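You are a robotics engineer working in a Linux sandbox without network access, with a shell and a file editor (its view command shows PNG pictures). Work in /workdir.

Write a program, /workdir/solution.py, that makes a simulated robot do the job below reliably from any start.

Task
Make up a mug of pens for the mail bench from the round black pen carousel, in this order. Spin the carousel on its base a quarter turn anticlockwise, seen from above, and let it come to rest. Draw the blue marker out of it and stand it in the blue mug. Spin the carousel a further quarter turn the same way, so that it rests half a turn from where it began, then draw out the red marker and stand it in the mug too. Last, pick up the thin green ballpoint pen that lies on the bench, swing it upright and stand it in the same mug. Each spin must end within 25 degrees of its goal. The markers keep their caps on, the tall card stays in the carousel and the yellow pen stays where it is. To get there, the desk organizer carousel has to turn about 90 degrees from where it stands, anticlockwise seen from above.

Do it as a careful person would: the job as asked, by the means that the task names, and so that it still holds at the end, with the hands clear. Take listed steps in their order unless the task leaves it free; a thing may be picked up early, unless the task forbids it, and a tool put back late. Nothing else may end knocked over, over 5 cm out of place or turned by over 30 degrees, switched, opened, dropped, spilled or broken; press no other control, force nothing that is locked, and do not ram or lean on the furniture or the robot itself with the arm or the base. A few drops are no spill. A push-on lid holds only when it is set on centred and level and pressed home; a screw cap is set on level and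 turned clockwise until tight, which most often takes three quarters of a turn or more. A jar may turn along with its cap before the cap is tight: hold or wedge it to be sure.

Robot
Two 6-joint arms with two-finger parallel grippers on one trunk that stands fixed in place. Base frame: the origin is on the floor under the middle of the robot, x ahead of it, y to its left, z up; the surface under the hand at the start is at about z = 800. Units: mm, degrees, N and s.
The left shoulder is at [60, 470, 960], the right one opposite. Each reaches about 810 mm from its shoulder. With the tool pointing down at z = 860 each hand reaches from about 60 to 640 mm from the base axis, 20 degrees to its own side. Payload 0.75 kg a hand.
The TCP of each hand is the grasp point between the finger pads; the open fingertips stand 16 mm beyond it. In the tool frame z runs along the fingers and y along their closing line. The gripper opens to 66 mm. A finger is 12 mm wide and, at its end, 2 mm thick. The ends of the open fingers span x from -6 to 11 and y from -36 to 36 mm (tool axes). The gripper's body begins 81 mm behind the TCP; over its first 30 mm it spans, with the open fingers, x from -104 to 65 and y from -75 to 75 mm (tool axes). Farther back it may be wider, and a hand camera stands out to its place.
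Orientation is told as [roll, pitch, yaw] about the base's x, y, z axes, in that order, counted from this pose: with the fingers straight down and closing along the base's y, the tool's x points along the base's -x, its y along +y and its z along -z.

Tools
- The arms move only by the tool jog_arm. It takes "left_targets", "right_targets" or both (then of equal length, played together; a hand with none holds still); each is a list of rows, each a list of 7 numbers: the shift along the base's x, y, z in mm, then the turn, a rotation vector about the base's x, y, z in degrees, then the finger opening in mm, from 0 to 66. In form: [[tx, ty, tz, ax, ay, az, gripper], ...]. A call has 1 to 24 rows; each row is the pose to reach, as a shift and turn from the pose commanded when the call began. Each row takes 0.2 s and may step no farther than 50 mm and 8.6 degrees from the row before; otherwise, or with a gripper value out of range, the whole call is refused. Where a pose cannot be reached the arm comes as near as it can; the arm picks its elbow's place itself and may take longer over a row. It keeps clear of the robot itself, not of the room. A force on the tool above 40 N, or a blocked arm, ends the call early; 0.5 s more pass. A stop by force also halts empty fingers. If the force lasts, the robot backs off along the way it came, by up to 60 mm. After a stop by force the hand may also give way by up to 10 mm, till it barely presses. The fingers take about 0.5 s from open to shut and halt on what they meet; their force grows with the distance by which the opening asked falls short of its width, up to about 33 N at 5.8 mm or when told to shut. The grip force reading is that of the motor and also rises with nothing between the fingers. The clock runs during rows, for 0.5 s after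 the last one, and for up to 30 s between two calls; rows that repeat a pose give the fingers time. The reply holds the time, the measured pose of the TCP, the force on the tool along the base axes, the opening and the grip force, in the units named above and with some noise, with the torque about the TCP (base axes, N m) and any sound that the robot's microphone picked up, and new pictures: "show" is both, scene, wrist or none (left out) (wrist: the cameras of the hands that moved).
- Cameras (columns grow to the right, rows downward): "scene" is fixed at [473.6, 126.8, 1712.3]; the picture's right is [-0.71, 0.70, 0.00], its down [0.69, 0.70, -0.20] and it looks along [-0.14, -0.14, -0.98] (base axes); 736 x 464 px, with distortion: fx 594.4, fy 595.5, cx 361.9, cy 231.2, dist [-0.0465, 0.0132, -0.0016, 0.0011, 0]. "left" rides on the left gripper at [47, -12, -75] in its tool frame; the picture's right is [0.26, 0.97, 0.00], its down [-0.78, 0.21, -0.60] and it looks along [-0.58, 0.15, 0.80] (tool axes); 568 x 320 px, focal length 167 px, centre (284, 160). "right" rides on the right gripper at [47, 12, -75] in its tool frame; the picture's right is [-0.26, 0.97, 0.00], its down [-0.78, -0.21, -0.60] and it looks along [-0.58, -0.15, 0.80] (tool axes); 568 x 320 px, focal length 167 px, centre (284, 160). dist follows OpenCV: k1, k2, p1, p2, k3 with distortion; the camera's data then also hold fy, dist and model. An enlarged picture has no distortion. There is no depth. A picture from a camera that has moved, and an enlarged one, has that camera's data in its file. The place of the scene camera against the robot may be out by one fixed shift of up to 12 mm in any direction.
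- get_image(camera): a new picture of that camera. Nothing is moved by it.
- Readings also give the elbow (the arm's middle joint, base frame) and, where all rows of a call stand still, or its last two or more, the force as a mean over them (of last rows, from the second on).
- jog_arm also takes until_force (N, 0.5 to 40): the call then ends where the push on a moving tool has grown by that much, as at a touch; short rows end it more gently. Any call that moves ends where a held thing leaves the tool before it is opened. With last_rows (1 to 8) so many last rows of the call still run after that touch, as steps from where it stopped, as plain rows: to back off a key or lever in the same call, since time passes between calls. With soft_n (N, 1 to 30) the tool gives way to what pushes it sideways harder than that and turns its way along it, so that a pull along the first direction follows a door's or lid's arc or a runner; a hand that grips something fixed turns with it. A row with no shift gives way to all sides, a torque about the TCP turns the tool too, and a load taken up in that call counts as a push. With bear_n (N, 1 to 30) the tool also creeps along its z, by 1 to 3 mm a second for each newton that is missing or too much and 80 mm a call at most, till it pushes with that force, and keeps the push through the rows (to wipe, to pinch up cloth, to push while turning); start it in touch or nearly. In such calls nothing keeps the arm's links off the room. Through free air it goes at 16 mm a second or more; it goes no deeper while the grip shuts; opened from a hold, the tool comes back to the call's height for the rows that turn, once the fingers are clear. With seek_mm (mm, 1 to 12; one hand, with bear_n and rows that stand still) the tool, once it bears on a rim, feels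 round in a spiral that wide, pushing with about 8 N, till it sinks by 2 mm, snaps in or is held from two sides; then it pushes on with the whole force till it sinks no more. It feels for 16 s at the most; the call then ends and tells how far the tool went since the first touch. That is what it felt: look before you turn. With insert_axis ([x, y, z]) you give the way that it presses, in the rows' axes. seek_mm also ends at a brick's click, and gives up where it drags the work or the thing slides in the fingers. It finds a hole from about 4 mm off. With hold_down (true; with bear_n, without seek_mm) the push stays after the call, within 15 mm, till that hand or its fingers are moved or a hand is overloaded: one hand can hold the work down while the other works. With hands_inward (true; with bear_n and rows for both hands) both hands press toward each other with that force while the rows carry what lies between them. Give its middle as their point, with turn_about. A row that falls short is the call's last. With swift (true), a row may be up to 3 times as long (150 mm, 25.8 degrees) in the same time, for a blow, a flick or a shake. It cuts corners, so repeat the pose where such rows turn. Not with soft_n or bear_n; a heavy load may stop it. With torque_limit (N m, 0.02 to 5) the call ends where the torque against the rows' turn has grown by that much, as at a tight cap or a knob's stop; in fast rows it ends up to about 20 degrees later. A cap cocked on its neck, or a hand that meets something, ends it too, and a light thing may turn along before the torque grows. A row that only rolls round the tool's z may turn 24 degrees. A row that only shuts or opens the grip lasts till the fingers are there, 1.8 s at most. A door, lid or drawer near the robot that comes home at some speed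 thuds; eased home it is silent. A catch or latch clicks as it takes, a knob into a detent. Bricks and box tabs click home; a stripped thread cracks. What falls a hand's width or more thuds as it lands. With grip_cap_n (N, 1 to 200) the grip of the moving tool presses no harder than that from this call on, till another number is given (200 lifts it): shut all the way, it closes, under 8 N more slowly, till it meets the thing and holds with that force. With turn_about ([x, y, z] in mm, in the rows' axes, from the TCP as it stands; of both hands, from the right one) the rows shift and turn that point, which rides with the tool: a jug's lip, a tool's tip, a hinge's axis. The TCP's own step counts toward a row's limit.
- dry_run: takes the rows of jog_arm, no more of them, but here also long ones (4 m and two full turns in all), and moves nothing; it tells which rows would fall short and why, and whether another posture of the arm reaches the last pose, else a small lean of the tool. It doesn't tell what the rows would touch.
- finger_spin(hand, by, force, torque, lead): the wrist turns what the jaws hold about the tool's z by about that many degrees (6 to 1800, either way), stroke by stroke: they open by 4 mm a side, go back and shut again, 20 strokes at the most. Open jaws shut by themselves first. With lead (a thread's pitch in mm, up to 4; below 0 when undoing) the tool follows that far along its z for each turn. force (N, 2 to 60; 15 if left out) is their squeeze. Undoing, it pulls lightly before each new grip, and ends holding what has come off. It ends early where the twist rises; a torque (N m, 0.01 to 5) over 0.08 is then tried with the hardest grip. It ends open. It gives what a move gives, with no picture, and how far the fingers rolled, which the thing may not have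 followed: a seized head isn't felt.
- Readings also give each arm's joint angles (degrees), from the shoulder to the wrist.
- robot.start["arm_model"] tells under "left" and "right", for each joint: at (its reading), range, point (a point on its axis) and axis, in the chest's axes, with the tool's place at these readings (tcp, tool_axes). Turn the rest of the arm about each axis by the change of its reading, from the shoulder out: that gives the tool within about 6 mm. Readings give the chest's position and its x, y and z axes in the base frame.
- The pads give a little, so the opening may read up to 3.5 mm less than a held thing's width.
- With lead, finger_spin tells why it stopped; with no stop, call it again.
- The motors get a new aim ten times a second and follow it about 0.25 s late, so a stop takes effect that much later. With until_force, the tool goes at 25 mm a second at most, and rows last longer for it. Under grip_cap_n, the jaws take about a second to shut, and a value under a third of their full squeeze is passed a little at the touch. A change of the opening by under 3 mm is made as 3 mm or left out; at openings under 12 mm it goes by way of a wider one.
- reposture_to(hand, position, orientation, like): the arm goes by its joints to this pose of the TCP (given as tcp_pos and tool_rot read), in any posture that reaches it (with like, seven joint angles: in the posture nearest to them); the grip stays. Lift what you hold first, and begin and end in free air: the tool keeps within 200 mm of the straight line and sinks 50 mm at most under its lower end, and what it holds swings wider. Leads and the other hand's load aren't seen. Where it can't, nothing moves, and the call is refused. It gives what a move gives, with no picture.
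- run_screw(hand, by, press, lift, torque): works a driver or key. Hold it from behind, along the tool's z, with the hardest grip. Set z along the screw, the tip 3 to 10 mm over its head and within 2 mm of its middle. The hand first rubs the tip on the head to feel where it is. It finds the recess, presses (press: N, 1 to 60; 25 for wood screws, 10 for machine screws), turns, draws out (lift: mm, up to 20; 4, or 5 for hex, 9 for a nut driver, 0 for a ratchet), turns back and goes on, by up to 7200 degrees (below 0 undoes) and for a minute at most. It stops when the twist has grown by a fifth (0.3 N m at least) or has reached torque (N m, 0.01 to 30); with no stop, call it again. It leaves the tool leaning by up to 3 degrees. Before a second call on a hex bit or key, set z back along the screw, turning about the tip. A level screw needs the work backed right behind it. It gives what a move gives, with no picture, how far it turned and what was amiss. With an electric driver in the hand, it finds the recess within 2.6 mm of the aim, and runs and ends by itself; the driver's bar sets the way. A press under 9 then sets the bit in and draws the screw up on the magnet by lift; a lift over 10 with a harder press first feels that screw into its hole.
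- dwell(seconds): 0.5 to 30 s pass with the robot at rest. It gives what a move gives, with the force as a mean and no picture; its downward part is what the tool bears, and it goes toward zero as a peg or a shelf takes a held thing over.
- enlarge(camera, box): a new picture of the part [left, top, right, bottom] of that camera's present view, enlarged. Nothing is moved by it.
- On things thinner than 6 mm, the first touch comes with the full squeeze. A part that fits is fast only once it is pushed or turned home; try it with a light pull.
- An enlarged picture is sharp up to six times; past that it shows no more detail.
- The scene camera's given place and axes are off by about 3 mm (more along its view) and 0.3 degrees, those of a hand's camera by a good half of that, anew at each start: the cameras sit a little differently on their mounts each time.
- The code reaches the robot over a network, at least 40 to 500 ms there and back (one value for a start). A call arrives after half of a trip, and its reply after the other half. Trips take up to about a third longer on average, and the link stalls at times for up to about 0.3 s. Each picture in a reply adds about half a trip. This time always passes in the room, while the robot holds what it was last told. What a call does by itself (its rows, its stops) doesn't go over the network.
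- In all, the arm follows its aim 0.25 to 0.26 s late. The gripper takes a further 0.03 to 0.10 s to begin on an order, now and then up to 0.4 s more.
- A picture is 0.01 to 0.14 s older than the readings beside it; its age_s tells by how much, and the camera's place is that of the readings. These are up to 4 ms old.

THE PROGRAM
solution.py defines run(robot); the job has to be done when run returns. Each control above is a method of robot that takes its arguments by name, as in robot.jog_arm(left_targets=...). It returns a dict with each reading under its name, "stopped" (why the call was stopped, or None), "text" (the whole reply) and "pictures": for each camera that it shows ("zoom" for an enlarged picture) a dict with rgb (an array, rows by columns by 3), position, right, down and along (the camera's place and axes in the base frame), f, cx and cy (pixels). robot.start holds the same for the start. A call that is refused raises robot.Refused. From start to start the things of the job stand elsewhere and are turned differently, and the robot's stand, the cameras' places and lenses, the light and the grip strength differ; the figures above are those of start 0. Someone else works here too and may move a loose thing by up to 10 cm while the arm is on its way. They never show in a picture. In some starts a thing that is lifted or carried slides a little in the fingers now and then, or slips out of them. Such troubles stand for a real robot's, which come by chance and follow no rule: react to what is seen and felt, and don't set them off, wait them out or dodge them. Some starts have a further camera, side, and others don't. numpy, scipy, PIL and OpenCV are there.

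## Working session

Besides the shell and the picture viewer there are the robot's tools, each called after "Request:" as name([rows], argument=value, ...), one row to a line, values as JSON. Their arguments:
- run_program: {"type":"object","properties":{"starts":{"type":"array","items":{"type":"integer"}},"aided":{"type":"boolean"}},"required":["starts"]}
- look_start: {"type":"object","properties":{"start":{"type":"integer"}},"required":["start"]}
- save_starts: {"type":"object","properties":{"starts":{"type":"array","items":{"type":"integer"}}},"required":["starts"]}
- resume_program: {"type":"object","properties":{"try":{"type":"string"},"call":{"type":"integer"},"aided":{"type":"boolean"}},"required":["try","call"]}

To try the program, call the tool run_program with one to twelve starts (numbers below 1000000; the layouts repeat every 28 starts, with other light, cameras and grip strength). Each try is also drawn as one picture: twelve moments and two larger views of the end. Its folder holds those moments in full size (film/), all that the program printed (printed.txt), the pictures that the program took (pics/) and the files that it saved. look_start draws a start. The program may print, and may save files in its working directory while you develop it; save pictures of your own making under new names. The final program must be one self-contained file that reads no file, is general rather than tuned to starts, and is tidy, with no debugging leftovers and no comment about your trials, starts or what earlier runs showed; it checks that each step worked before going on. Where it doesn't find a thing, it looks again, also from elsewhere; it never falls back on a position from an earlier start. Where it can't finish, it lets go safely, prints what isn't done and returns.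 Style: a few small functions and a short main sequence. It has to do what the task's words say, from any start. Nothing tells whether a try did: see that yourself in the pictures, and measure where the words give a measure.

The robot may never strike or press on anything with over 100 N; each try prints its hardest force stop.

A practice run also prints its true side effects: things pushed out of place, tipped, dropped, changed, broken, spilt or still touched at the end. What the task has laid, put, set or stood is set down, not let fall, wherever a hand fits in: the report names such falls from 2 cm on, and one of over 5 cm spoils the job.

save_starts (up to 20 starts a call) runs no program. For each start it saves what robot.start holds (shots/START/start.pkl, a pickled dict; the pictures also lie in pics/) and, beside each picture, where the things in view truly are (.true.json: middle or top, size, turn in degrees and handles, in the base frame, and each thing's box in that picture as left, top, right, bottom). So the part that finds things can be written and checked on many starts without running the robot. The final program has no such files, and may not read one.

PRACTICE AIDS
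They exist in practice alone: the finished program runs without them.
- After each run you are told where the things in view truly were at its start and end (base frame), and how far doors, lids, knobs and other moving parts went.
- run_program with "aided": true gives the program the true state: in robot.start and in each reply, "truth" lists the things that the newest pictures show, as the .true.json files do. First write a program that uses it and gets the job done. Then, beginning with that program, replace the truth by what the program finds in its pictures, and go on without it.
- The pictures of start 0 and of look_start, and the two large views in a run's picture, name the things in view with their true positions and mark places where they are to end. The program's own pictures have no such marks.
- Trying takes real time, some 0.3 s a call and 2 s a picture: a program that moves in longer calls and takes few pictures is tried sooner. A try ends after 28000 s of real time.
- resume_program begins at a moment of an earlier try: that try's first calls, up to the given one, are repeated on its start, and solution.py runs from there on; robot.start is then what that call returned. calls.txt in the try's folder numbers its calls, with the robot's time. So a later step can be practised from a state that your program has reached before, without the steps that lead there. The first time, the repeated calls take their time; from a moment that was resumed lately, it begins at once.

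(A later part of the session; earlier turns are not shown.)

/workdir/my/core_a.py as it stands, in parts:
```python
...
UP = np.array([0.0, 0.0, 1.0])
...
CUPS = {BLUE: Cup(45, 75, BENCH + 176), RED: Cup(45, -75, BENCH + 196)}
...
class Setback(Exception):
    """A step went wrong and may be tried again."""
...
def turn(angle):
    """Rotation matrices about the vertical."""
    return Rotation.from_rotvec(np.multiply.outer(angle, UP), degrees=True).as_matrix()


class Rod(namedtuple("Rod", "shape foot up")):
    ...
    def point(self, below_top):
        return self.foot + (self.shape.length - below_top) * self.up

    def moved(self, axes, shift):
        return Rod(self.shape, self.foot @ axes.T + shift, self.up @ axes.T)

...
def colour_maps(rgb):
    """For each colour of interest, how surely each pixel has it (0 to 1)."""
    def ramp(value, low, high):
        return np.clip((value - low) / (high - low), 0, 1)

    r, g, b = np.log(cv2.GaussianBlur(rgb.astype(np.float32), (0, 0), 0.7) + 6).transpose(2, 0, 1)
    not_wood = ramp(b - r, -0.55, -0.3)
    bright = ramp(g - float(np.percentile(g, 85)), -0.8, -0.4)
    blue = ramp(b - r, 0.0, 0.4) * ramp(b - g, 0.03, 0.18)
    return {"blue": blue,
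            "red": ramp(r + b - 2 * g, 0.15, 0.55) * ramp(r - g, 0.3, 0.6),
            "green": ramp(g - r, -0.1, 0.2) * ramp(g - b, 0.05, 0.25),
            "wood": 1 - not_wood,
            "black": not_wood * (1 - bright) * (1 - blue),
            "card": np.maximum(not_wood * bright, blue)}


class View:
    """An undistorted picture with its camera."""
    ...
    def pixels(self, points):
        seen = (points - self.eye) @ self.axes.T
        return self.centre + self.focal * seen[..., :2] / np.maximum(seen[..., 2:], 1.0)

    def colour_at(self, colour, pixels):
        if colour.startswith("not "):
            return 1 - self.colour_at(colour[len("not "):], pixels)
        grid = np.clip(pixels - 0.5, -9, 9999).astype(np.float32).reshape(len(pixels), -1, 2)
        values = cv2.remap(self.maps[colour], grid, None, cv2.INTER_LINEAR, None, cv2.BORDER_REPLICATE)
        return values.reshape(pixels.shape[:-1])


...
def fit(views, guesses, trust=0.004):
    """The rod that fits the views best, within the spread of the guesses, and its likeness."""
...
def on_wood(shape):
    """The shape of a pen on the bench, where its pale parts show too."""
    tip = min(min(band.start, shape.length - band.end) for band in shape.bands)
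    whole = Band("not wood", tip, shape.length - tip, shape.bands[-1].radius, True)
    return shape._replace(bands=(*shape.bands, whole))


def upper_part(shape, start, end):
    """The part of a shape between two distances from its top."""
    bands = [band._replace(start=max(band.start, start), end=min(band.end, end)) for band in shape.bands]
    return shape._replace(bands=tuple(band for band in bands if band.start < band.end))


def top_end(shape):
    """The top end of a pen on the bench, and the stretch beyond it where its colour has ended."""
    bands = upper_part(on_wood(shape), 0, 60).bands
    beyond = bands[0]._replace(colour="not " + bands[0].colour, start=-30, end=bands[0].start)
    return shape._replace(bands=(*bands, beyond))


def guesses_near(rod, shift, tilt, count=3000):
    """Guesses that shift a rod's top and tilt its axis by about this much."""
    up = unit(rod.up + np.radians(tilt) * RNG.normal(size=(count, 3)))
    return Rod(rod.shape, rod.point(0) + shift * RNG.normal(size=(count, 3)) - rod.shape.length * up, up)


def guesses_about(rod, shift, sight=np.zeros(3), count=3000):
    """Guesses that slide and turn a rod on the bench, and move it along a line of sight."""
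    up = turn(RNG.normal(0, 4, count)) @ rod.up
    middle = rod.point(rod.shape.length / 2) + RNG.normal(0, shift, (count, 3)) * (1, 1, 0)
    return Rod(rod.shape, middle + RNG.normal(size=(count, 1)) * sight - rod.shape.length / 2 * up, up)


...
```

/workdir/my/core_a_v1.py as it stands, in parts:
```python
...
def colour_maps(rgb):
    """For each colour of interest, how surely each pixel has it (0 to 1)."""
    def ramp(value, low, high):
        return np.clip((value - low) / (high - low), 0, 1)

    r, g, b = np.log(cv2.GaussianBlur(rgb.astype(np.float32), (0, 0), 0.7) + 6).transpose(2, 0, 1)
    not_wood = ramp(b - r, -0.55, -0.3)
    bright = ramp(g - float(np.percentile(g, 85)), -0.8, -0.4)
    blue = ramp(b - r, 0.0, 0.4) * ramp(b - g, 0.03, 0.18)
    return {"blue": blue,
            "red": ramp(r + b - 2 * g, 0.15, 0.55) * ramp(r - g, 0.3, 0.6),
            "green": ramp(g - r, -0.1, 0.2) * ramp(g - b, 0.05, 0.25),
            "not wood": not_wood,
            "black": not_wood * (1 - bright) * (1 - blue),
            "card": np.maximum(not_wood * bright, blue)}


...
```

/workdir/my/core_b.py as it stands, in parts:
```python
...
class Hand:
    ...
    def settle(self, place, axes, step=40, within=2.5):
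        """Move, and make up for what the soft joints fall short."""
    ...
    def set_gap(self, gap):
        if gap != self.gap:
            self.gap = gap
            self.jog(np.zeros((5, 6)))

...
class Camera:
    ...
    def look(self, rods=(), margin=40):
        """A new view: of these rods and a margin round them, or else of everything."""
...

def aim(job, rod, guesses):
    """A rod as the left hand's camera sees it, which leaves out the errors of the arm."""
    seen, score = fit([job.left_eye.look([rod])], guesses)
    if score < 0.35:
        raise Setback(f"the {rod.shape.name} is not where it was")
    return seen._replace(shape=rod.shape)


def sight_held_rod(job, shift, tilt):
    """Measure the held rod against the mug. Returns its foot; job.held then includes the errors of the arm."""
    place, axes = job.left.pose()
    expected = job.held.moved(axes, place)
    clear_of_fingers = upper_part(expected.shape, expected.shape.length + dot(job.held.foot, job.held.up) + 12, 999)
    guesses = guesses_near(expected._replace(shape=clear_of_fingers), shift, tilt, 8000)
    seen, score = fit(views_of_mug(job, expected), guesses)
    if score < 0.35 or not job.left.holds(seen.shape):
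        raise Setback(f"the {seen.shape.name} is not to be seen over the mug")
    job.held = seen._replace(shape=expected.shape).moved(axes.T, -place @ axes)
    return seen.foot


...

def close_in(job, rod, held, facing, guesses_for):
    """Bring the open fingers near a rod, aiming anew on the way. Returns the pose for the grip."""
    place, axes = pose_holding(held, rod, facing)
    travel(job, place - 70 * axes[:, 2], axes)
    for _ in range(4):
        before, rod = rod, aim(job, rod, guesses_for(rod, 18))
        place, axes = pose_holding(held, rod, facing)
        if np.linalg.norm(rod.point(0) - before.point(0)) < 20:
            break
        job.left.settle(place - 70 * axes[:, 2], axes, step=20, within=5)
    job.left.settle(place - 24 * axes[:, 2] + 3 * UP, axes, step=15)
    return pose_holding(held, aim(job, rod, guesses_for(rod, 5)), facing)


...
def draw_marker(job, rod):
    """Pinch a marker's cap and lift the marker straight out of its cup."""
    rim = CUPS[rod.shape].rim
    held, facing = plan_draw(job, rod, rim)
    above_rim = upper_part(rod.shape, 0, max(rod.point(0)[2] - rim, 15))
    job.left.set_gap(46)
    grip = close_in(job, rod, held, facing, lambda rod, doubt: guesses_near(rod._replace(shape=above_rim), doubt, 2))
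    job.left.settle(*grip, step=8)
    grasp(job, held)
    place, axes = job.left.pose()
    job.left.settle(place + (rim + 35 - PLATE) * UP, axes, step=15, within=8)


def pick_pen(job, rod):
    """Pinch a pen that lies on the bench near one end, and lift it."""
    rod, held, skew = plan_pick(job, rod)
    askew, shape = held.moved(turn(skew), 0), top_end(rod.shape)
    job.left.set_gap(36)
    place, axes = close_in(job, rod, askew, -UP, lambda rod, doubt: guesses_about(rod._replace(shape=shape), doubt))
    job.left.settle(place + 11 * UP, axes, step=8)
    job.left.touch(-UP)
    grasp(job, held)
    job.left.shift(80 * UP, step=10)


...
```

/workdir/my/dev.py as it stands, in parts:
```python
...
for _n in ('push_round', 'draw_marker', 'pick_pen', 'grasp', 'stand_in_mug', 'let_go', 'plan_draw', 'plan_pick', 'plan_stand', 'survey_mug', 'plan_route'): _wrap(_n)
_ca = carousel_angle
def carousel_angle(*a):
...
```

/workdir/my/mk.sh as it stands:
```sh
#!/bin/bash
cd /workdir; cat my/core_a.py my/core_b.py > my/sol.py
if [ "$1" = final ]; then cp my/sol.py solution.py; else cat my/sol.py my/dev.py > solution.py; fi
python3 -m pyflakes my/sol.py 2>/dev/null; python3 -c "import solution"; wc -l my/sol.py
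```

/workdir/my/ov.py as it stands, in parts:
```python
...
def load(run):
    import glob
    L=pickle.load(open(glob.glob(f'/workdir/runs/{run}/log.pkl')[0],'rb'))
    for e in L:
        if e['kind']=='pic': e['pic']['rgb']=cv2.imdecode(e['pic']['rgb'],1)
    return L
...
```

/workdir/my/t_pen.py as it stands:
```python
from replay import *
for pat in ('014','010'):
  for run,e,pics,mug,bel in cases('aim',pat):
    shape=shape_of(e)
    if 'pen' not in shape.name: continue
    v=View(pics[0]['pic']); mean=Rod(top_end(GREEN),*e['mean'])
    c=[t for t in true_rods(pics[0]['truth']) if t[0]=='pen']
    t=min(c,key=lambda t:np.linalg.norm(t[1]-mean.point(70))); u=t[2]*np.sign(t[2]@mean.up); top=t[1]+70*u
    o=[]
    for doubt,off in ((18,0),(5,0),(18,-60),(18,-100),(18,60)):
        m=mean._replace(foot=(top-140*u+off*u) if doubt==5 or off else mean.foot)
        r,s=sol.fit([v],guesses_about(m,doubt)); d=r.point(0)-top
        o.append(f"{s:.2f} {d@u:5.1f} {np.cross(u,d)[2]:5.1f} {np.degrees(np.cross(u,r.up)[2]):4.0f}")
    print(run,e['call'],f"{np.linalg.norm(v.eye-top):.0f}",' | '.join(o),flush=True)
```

```bash
cd /workdir/my && python3 - <<'EOF'
from replay import *
ims=[]
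for run,calls in (('014_start19',(176,181)),('014_start20',(179,181)),('014_start15',(243,))):
    L=load(run)
    for e in L:
        if e['kind']=='pic' and e['call'] in calls:
            v=View(e['pic']); im=e['pic']['rgb'][...,::-1]; print(im.shape)
            w=im.shape[1]; s=slice(int(w*.3),int(w*.7))
            ims.append(cv2.resize(np.vstack([im[:,s]]+[cv2.cvtColor((255*v.maps[k][:,s]).astype(np.uint8),cv2.COLOR_GRAY2BGR) for k in('green','wood')]),(330,1200)))
cv2.imwrite('/tmp/ov.png',np.hstack(ims))
EOF
```

```text
(320, 568, 3)
(320, 568, 3)
(320, 568, 3)
(320, 568, 3)
(320, 568, 3)
```

View /tmp/ov.png

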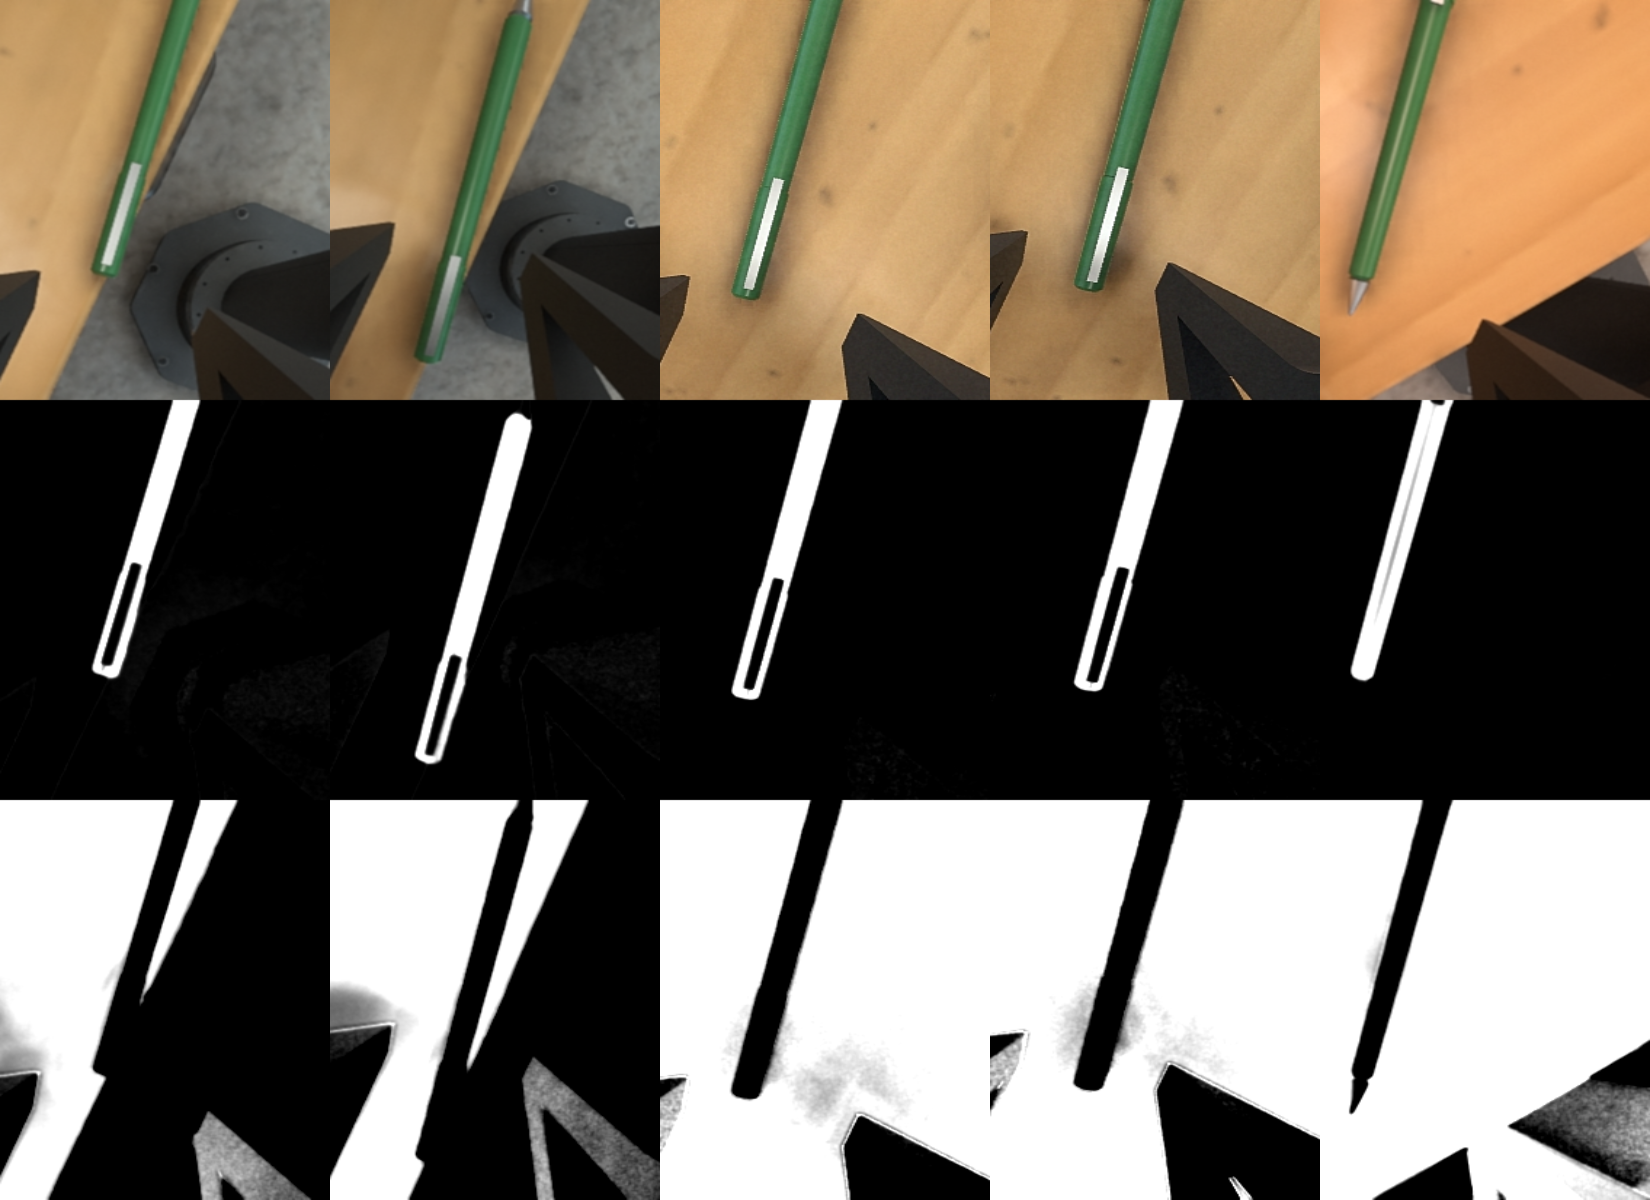

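```bash
cd /workdir && python3 - <<'EOF'
a=open('my/core_a.py').read(); b=open('my/core_b.py').read()
def rep(s,old,new):
    assert s.count(old)==1,(s.count(old),old); return s.replace(old,new)
old=a[a.index('def top_end(shape):'):a.index('def guesses_near(')]
a=rep(a,old,'''def slid_to_end(view, rod):
    """A lying rod, slid along its axis so that its first band starts where the view shows that colour to start."""
    band, along = rod.shape.bands[0], np.arange(-70.0, 90.0)
    across = np.outer(np.linspace(-1, 1, 7), band.radius * np.cross(UP, rod.up))
    coloured = view.colour_at(band.colour, view.pixels(rod.point(along[:, None, None]) + across)).max(1)
    start = along[np.cumsum(coloured - 0.5).argmin()] + 0.5
    return rod._replace(foot=rod.foot + (band.start - start) * rod.up)


''')
a=rep(a,'''        if colour.startswith("not "):
            return 1 - self.colour_at(colour[len("not "):], pixels)
''','')
a=rep(a,'''            "wood": 1 - not_wood,
''','''            "not wood": not_wood,
''')
old=b[b.index('def aim(job, rod, guesses):'):b.index('def sight_held_rod(')]
b=rep(b,old,'''def aim(job, rod, doubt):
    """A rod on the bench or in a cup as the left hand's camera sees it, which leaves out the errors of the arm."""
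    view = job.left_eye.look([rod])
    if rod.up[2] < 0.5:
        seen, score = fit([view], guesses_about(rod._replace(shape=upper_part(on_wood(rod.shape), 0, 70)), doubt))
        seen = slid_to_end(view, seen)
    else:
        above_rim = upper_part(rod.shape, 0, max(rod.point(0)[2] - CUPS[rod.shape].rim, 15))
        seen, score = fit([view], guesses_near(rod._replace(shape=above_rim), doubt, 2))
    if score < 0.35:
        raise Setback(f"the {rod.shape.name} is not where it was")
    return seen._replace(shape=rod.shape)


''')
b=rep(b,"def close_in(job, rod, held, facing, guesses_for):","def close_in(job, rod, held, facing):")
b=rep(b,"aim(job, rod, guesses_for(rod, 18))","aim(job, rod, 18)")
b=rep(b,"aim(job, rod, guesses_for(rod, 5))","aim(job, rod, 5)")
b=rep(b,'''    above_rim = upper_part(rod.shape, 0, max(rod.point(0)[2] - rim, 15))
    job.left.set_gap(46)
    grip = close_in(job, rod, held, facing, lambda rod, doubt: guesses_near(rod._replace(shape=above_rim), doubt, 2))
    job.left.settle(*grip, step=8)
''','''    job.left.set_gap(46)
    job.left.settle(*close_in(job, rod, held, facing), step=8)
''')
b=rep(b,'''    askew, shape = held.moved(turn(skew), 0), top_end(rod.shape)
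''','')
b=rep(b,"close_in(job, rod, askew, -UP, lambda rod, doubt: guesses_about(rod._replace(shape=shape), doubt))","close_in(job, rod, held.moved(turn(skew), 0), -UP)")
open('my/core_a.py','w').write(a); open('my/core_b.py','w').write(b)
d=open('my/dev.py').read()
d=rep(d,"_ca = carousel_angle","""_se = slid_to_end
def slid_to_end(view, rod):
    r = _se(view, rod); print(f"       slid by {(r.foot - rod.foot) @ rod.up:.1f}"); return r
_ca = carousel_angle""")
open('my/dev.py','w').write(d)
EOF
my/mk.sh; cd my; sed -i "s/top_end(GREEN)/upper_part(on_wood(GREEN),0,70)/; s/; d=r.point(0)-top/; r=slid_to_end(v,r); d=r.point(0)-top/" t_pen.py; OMP_NUM_THREADS=1 python3 t_pen.py
```

```text
898 my/sol.py
014_start14 178 163 0.77  -1.7   3.4   -0 | 0.77  -1.7   3.3   -0 | 0.78  -2.2   3.3   -0 | 0.78  -2.2   3.2   -1 | 0.77  -1.7   3.2   -1
014_start14 181 129 0.78  -2.9   1.5   -1 | 0.78  -2.9   1.6   -1 | 0.76  -3.1   1.6   -1 | 0.76  -3.1   1.6   -1 | 0.78  -2.9   1.6   -1
014_start15 243 163 0.58  -7.3  -1.6   -0 | 0.58  -7.9  -1.4    0 | 0.56  -7.4  -1.5    0 | 0.56  -7.4  -1.5    0 | 0.58  -7.7  -1.3    0
014_start15 248 137 0.56  -7.4   0.8   -0 | 0.56  -7.3   0.7   -0 | 0.54  -7.3   0.5   -0 | 0.54  -7.3   0.5   -0 | 0.56  -7.3   0.7   -0
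014_start16 189 166 0.74   6.0  -4.9    4 | 0.68   5.1  -4.8    4 | 0.74   5.4  -5.3    3 | 0.74   5.2  -5.4    3 | 0.68   5.8  -4.7    4
014_start16 192 127 0.64   2.0  -6.9    4 | 0.64   2.0  -6.9    4 | 0.62   1.9  -7.2    4 | 0.58   1.8  -7.6    4 | 0.64   2.1  -6.9    4
014_start17 190 165 0.87  -6.7   3.8   -1 | 0.85  -7.0   3.8   -1 | 0.87  -7.0   3.6   -1 | 0.84  -6.4   3.9   -0 | 0.85  -7.0   3.8   -1
014_start17 193 128 0.86  -6.4   3.0   -1 | 0.84  -6.5   2.9   -1 | 0.86  -6.4   3.0   -1 | 0.85  -6.0   2.9   -1 | 0.84  -6.5   2.9   -1
014_start18 182 161 0.66  -4.1   2.1    1 | 0.66  -4.3   2.2    1 | 0.66  -4.2   2.2    1 | 0.66  -4.1   2.2    1 | 0.65  -4.2   2.1    1
014_start18 185 130 0.67  -5.9   2.6    1 | 0.67  -5.9   2.6    1 | 0.66  -5.8   2.5    1 | 0.66  -5.0   2.4    1 | 0.67  -5.9   2.5    1
014_start19 176 167 0.84   7.8   0.7   -1 | 0.77   7.7   0.5   -2 | 0.84   7.8   0.6   -1 | 0.84   7.5   0.7   -1 | 0.84   7.6   0.7   -1
014_start19 179 164 0.89   9.2   0.0   -1 | 0.80   9.3  -0.0   -1 | 0.89   9.2   0.0   -1 | 0.89   9.2   0.0   -1 | 0.83   9.5  -0.0   -1
014_start19 181 134 0.88   9.0  -0.6   -2 | 0.76   9.2  -0.6   -2 | 0.88   9.0  -0.6   -2 | 0.88   9.0  -0.5   -1 | 0.85   9.1  -0.7   -2
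014_start20 179 161 0.83  13.1  -6.9   -1 | 0.81  13.0  -7.0   -1 | 0.83  13.1  -6.9   -1 | 0.83  12.9  -7.0   -1 | 0.78  12.8  -7.1   -1
014_start20 181 128 0.80  12.1  -6.5   -0 | 0.80  12.6  -6.7   -1 | 0.80  12.0  -6.6   -1 | 0.80  12.5  -6.5   -0 | 0.80  12.6  -6.6   -1
010_start1 161 164 0.85   8.5  -0.2   -0 | 0.85   8.2  -0.2   -0 | 0.84   8.8  -0.2   -0 | 0.83   9.1  -0.2   -0 | 0.85   8.8  -0.2   -0
010_start1 164 124 0.86   9.3  -0.5   -0 | 0.86   9.3  -0.5   -0 | 0.81   8.9  -0.5   -0 | 0.81   8.9  -0.5   -0 | 0.86   9.3  -0.5   -0
010_start10 192 165 0.75  -8.9  -8.2   -2 | 0.70  -9.4  -8.1   -2 | 0.74  -9.2  -8.1   -2 | 0.74  -9.2  -8.1   -2 | 0.70  -8.8  -8.1   -2
010_start10 194 125 0.72  -8.7  -6.9   -1 | 0.71  -9.6  -7.1   -2 | 0.72  -8.8  -6.9   -1 | 0.65  -9.2  -6.9   -1 | 0.71  -9.7  -7.1   -2
010_start12 170 167 0.81  -3.8   3.9   -4 | 0.78  -4.3   3.7   -4 | 0.81  -3.9   3.8   -4 | 0.81  -3.9   3.8   -4 | 0.78  -4.0   3.7   -4
010_start12 173 126 0.76  -2.0   2.2   -4 | 0.76  -2.2   2.0   -4 | 0.77  -2.4   2.0   -4 | 0.77  -1.7   2.0   -4 | 0.76  -2.2   2.0   -4
010_start13 155 165 0.78   8.5   4.2    2 | 0.78   8.3   4.3    2 | 0.78   8.3   4.3    2 | 0.61   8.4   4.1    2 | 0.78   8.5   4.2    2
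010_start13 158 122 0.76   5.7   4.1    2 | 0.76   5.7   4.1    2 | 0.76   5.7   4.1    2 | 0.76   5.7   4.1    2 | 0.76   5.7   4.1    2
010_start3 181 168 0.83  14.6  -4.0   -1 | 0.83  14.5  -4.0   -1 | 0.82  14.6  -4.1   -1 | 0.74  14.9  -4.1   -1 | 0.83  14.6  -4.0   -1
010_start3 184 126 0.80  14.5  -3.8   -0 | 0.80  14.5  -3.8   -0 | 0.80  14.5  -3.8   -0 | 0.73  14.7  -4.0   -0 | 0.80  14.5  -3.8   -0
010_start5 150 163 0.80  10.4 -13.0    1 | 0.80  10.2 -13.1    1 | 0.80  10.3 -13.0    1 | 0.67   9.7 -12.8    2 | 0.80  10.4 -13.0    1
010_start5 153 128 0.73   7.6 -10.3    2 | 0.73   7.6 -10.3    2 | 0.73   7.5 -10.3    2 | 0.73   7.5 -10.3    2 | 0.73   7.6 -10.3    2
010_start6 165 165 0.84  17.4  -0.7   -1 | 0.82  17.8  -0.8   -2 | 0.82  17.9  -0.9   -2 | 0.81  17.2  -0.9   -2 | 0.84  17.4  -0.7   -1
010_start6 167 124 0.84  16.6  -2.9   -2 | 0.80  16.4  -3.0   -2 | 0.79  16.4  -2.9   -2 | 0.79  16.4  -2.9   -2 | 0.84  16.6  -2.9   -2
010_start7 194 165 0.82  13.9  -9.4    6 | 0.82  13.8  -9.4    6 | 0.82  13.8  -9.4    6 | 0.82  13.8  -9.4    6 | 0.82  13.9  -9.4    6
010_start7 196 125 0.79  10.0  -8.2    7 | 0.05 -80.3   7.7    7 | 0.79  10.0  -8.2    7 | 0.70  10.5  -8.2    7 | 0.79  10.0  -8.1    7
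010_start7 243 227 0.16   2.0  -0.0   -0 | 0.00 -140.0  -0.0   -0 | 0.00 -200.0  -0.0   -0 | 0.00 -240.0  -0.0   -0 | 0.02 -80.0  -0.0   -0
010_start8 153 165 0.84   6.1  -1.1    2 | 0.84   6.0  -1.1    2 | 0.84   6.0  -1.1    2 | 0.78   5.7  -1.1    2 | 0.84   6.1  -1.1    2
010_start8 158 119 0.84   9.5  -2.3    3 | 0.84   9.5  -2.3    3 | 0.78   9.6  -2.2    3 | 0.77   9.8  -2.3    3 | 0.84   9.5  -2.3    3
010_start9 198 166 0.76  17.6 -11.4    1 | 0.74  17.8 -11.3    1 | 0.75  17.5 -11.3    1 | 0.50  17.6 -11.4    1 | 0.76  17.6 -11.4    1
010_start9 203 127 0.72  14.9 -10.7    2 | 0.70  15.4 -10.5    2 | 0.70  15.4 -10.5    2 | 0.65  15.1 -10.3    2 | 0.72  14.9 -10.7    2
```

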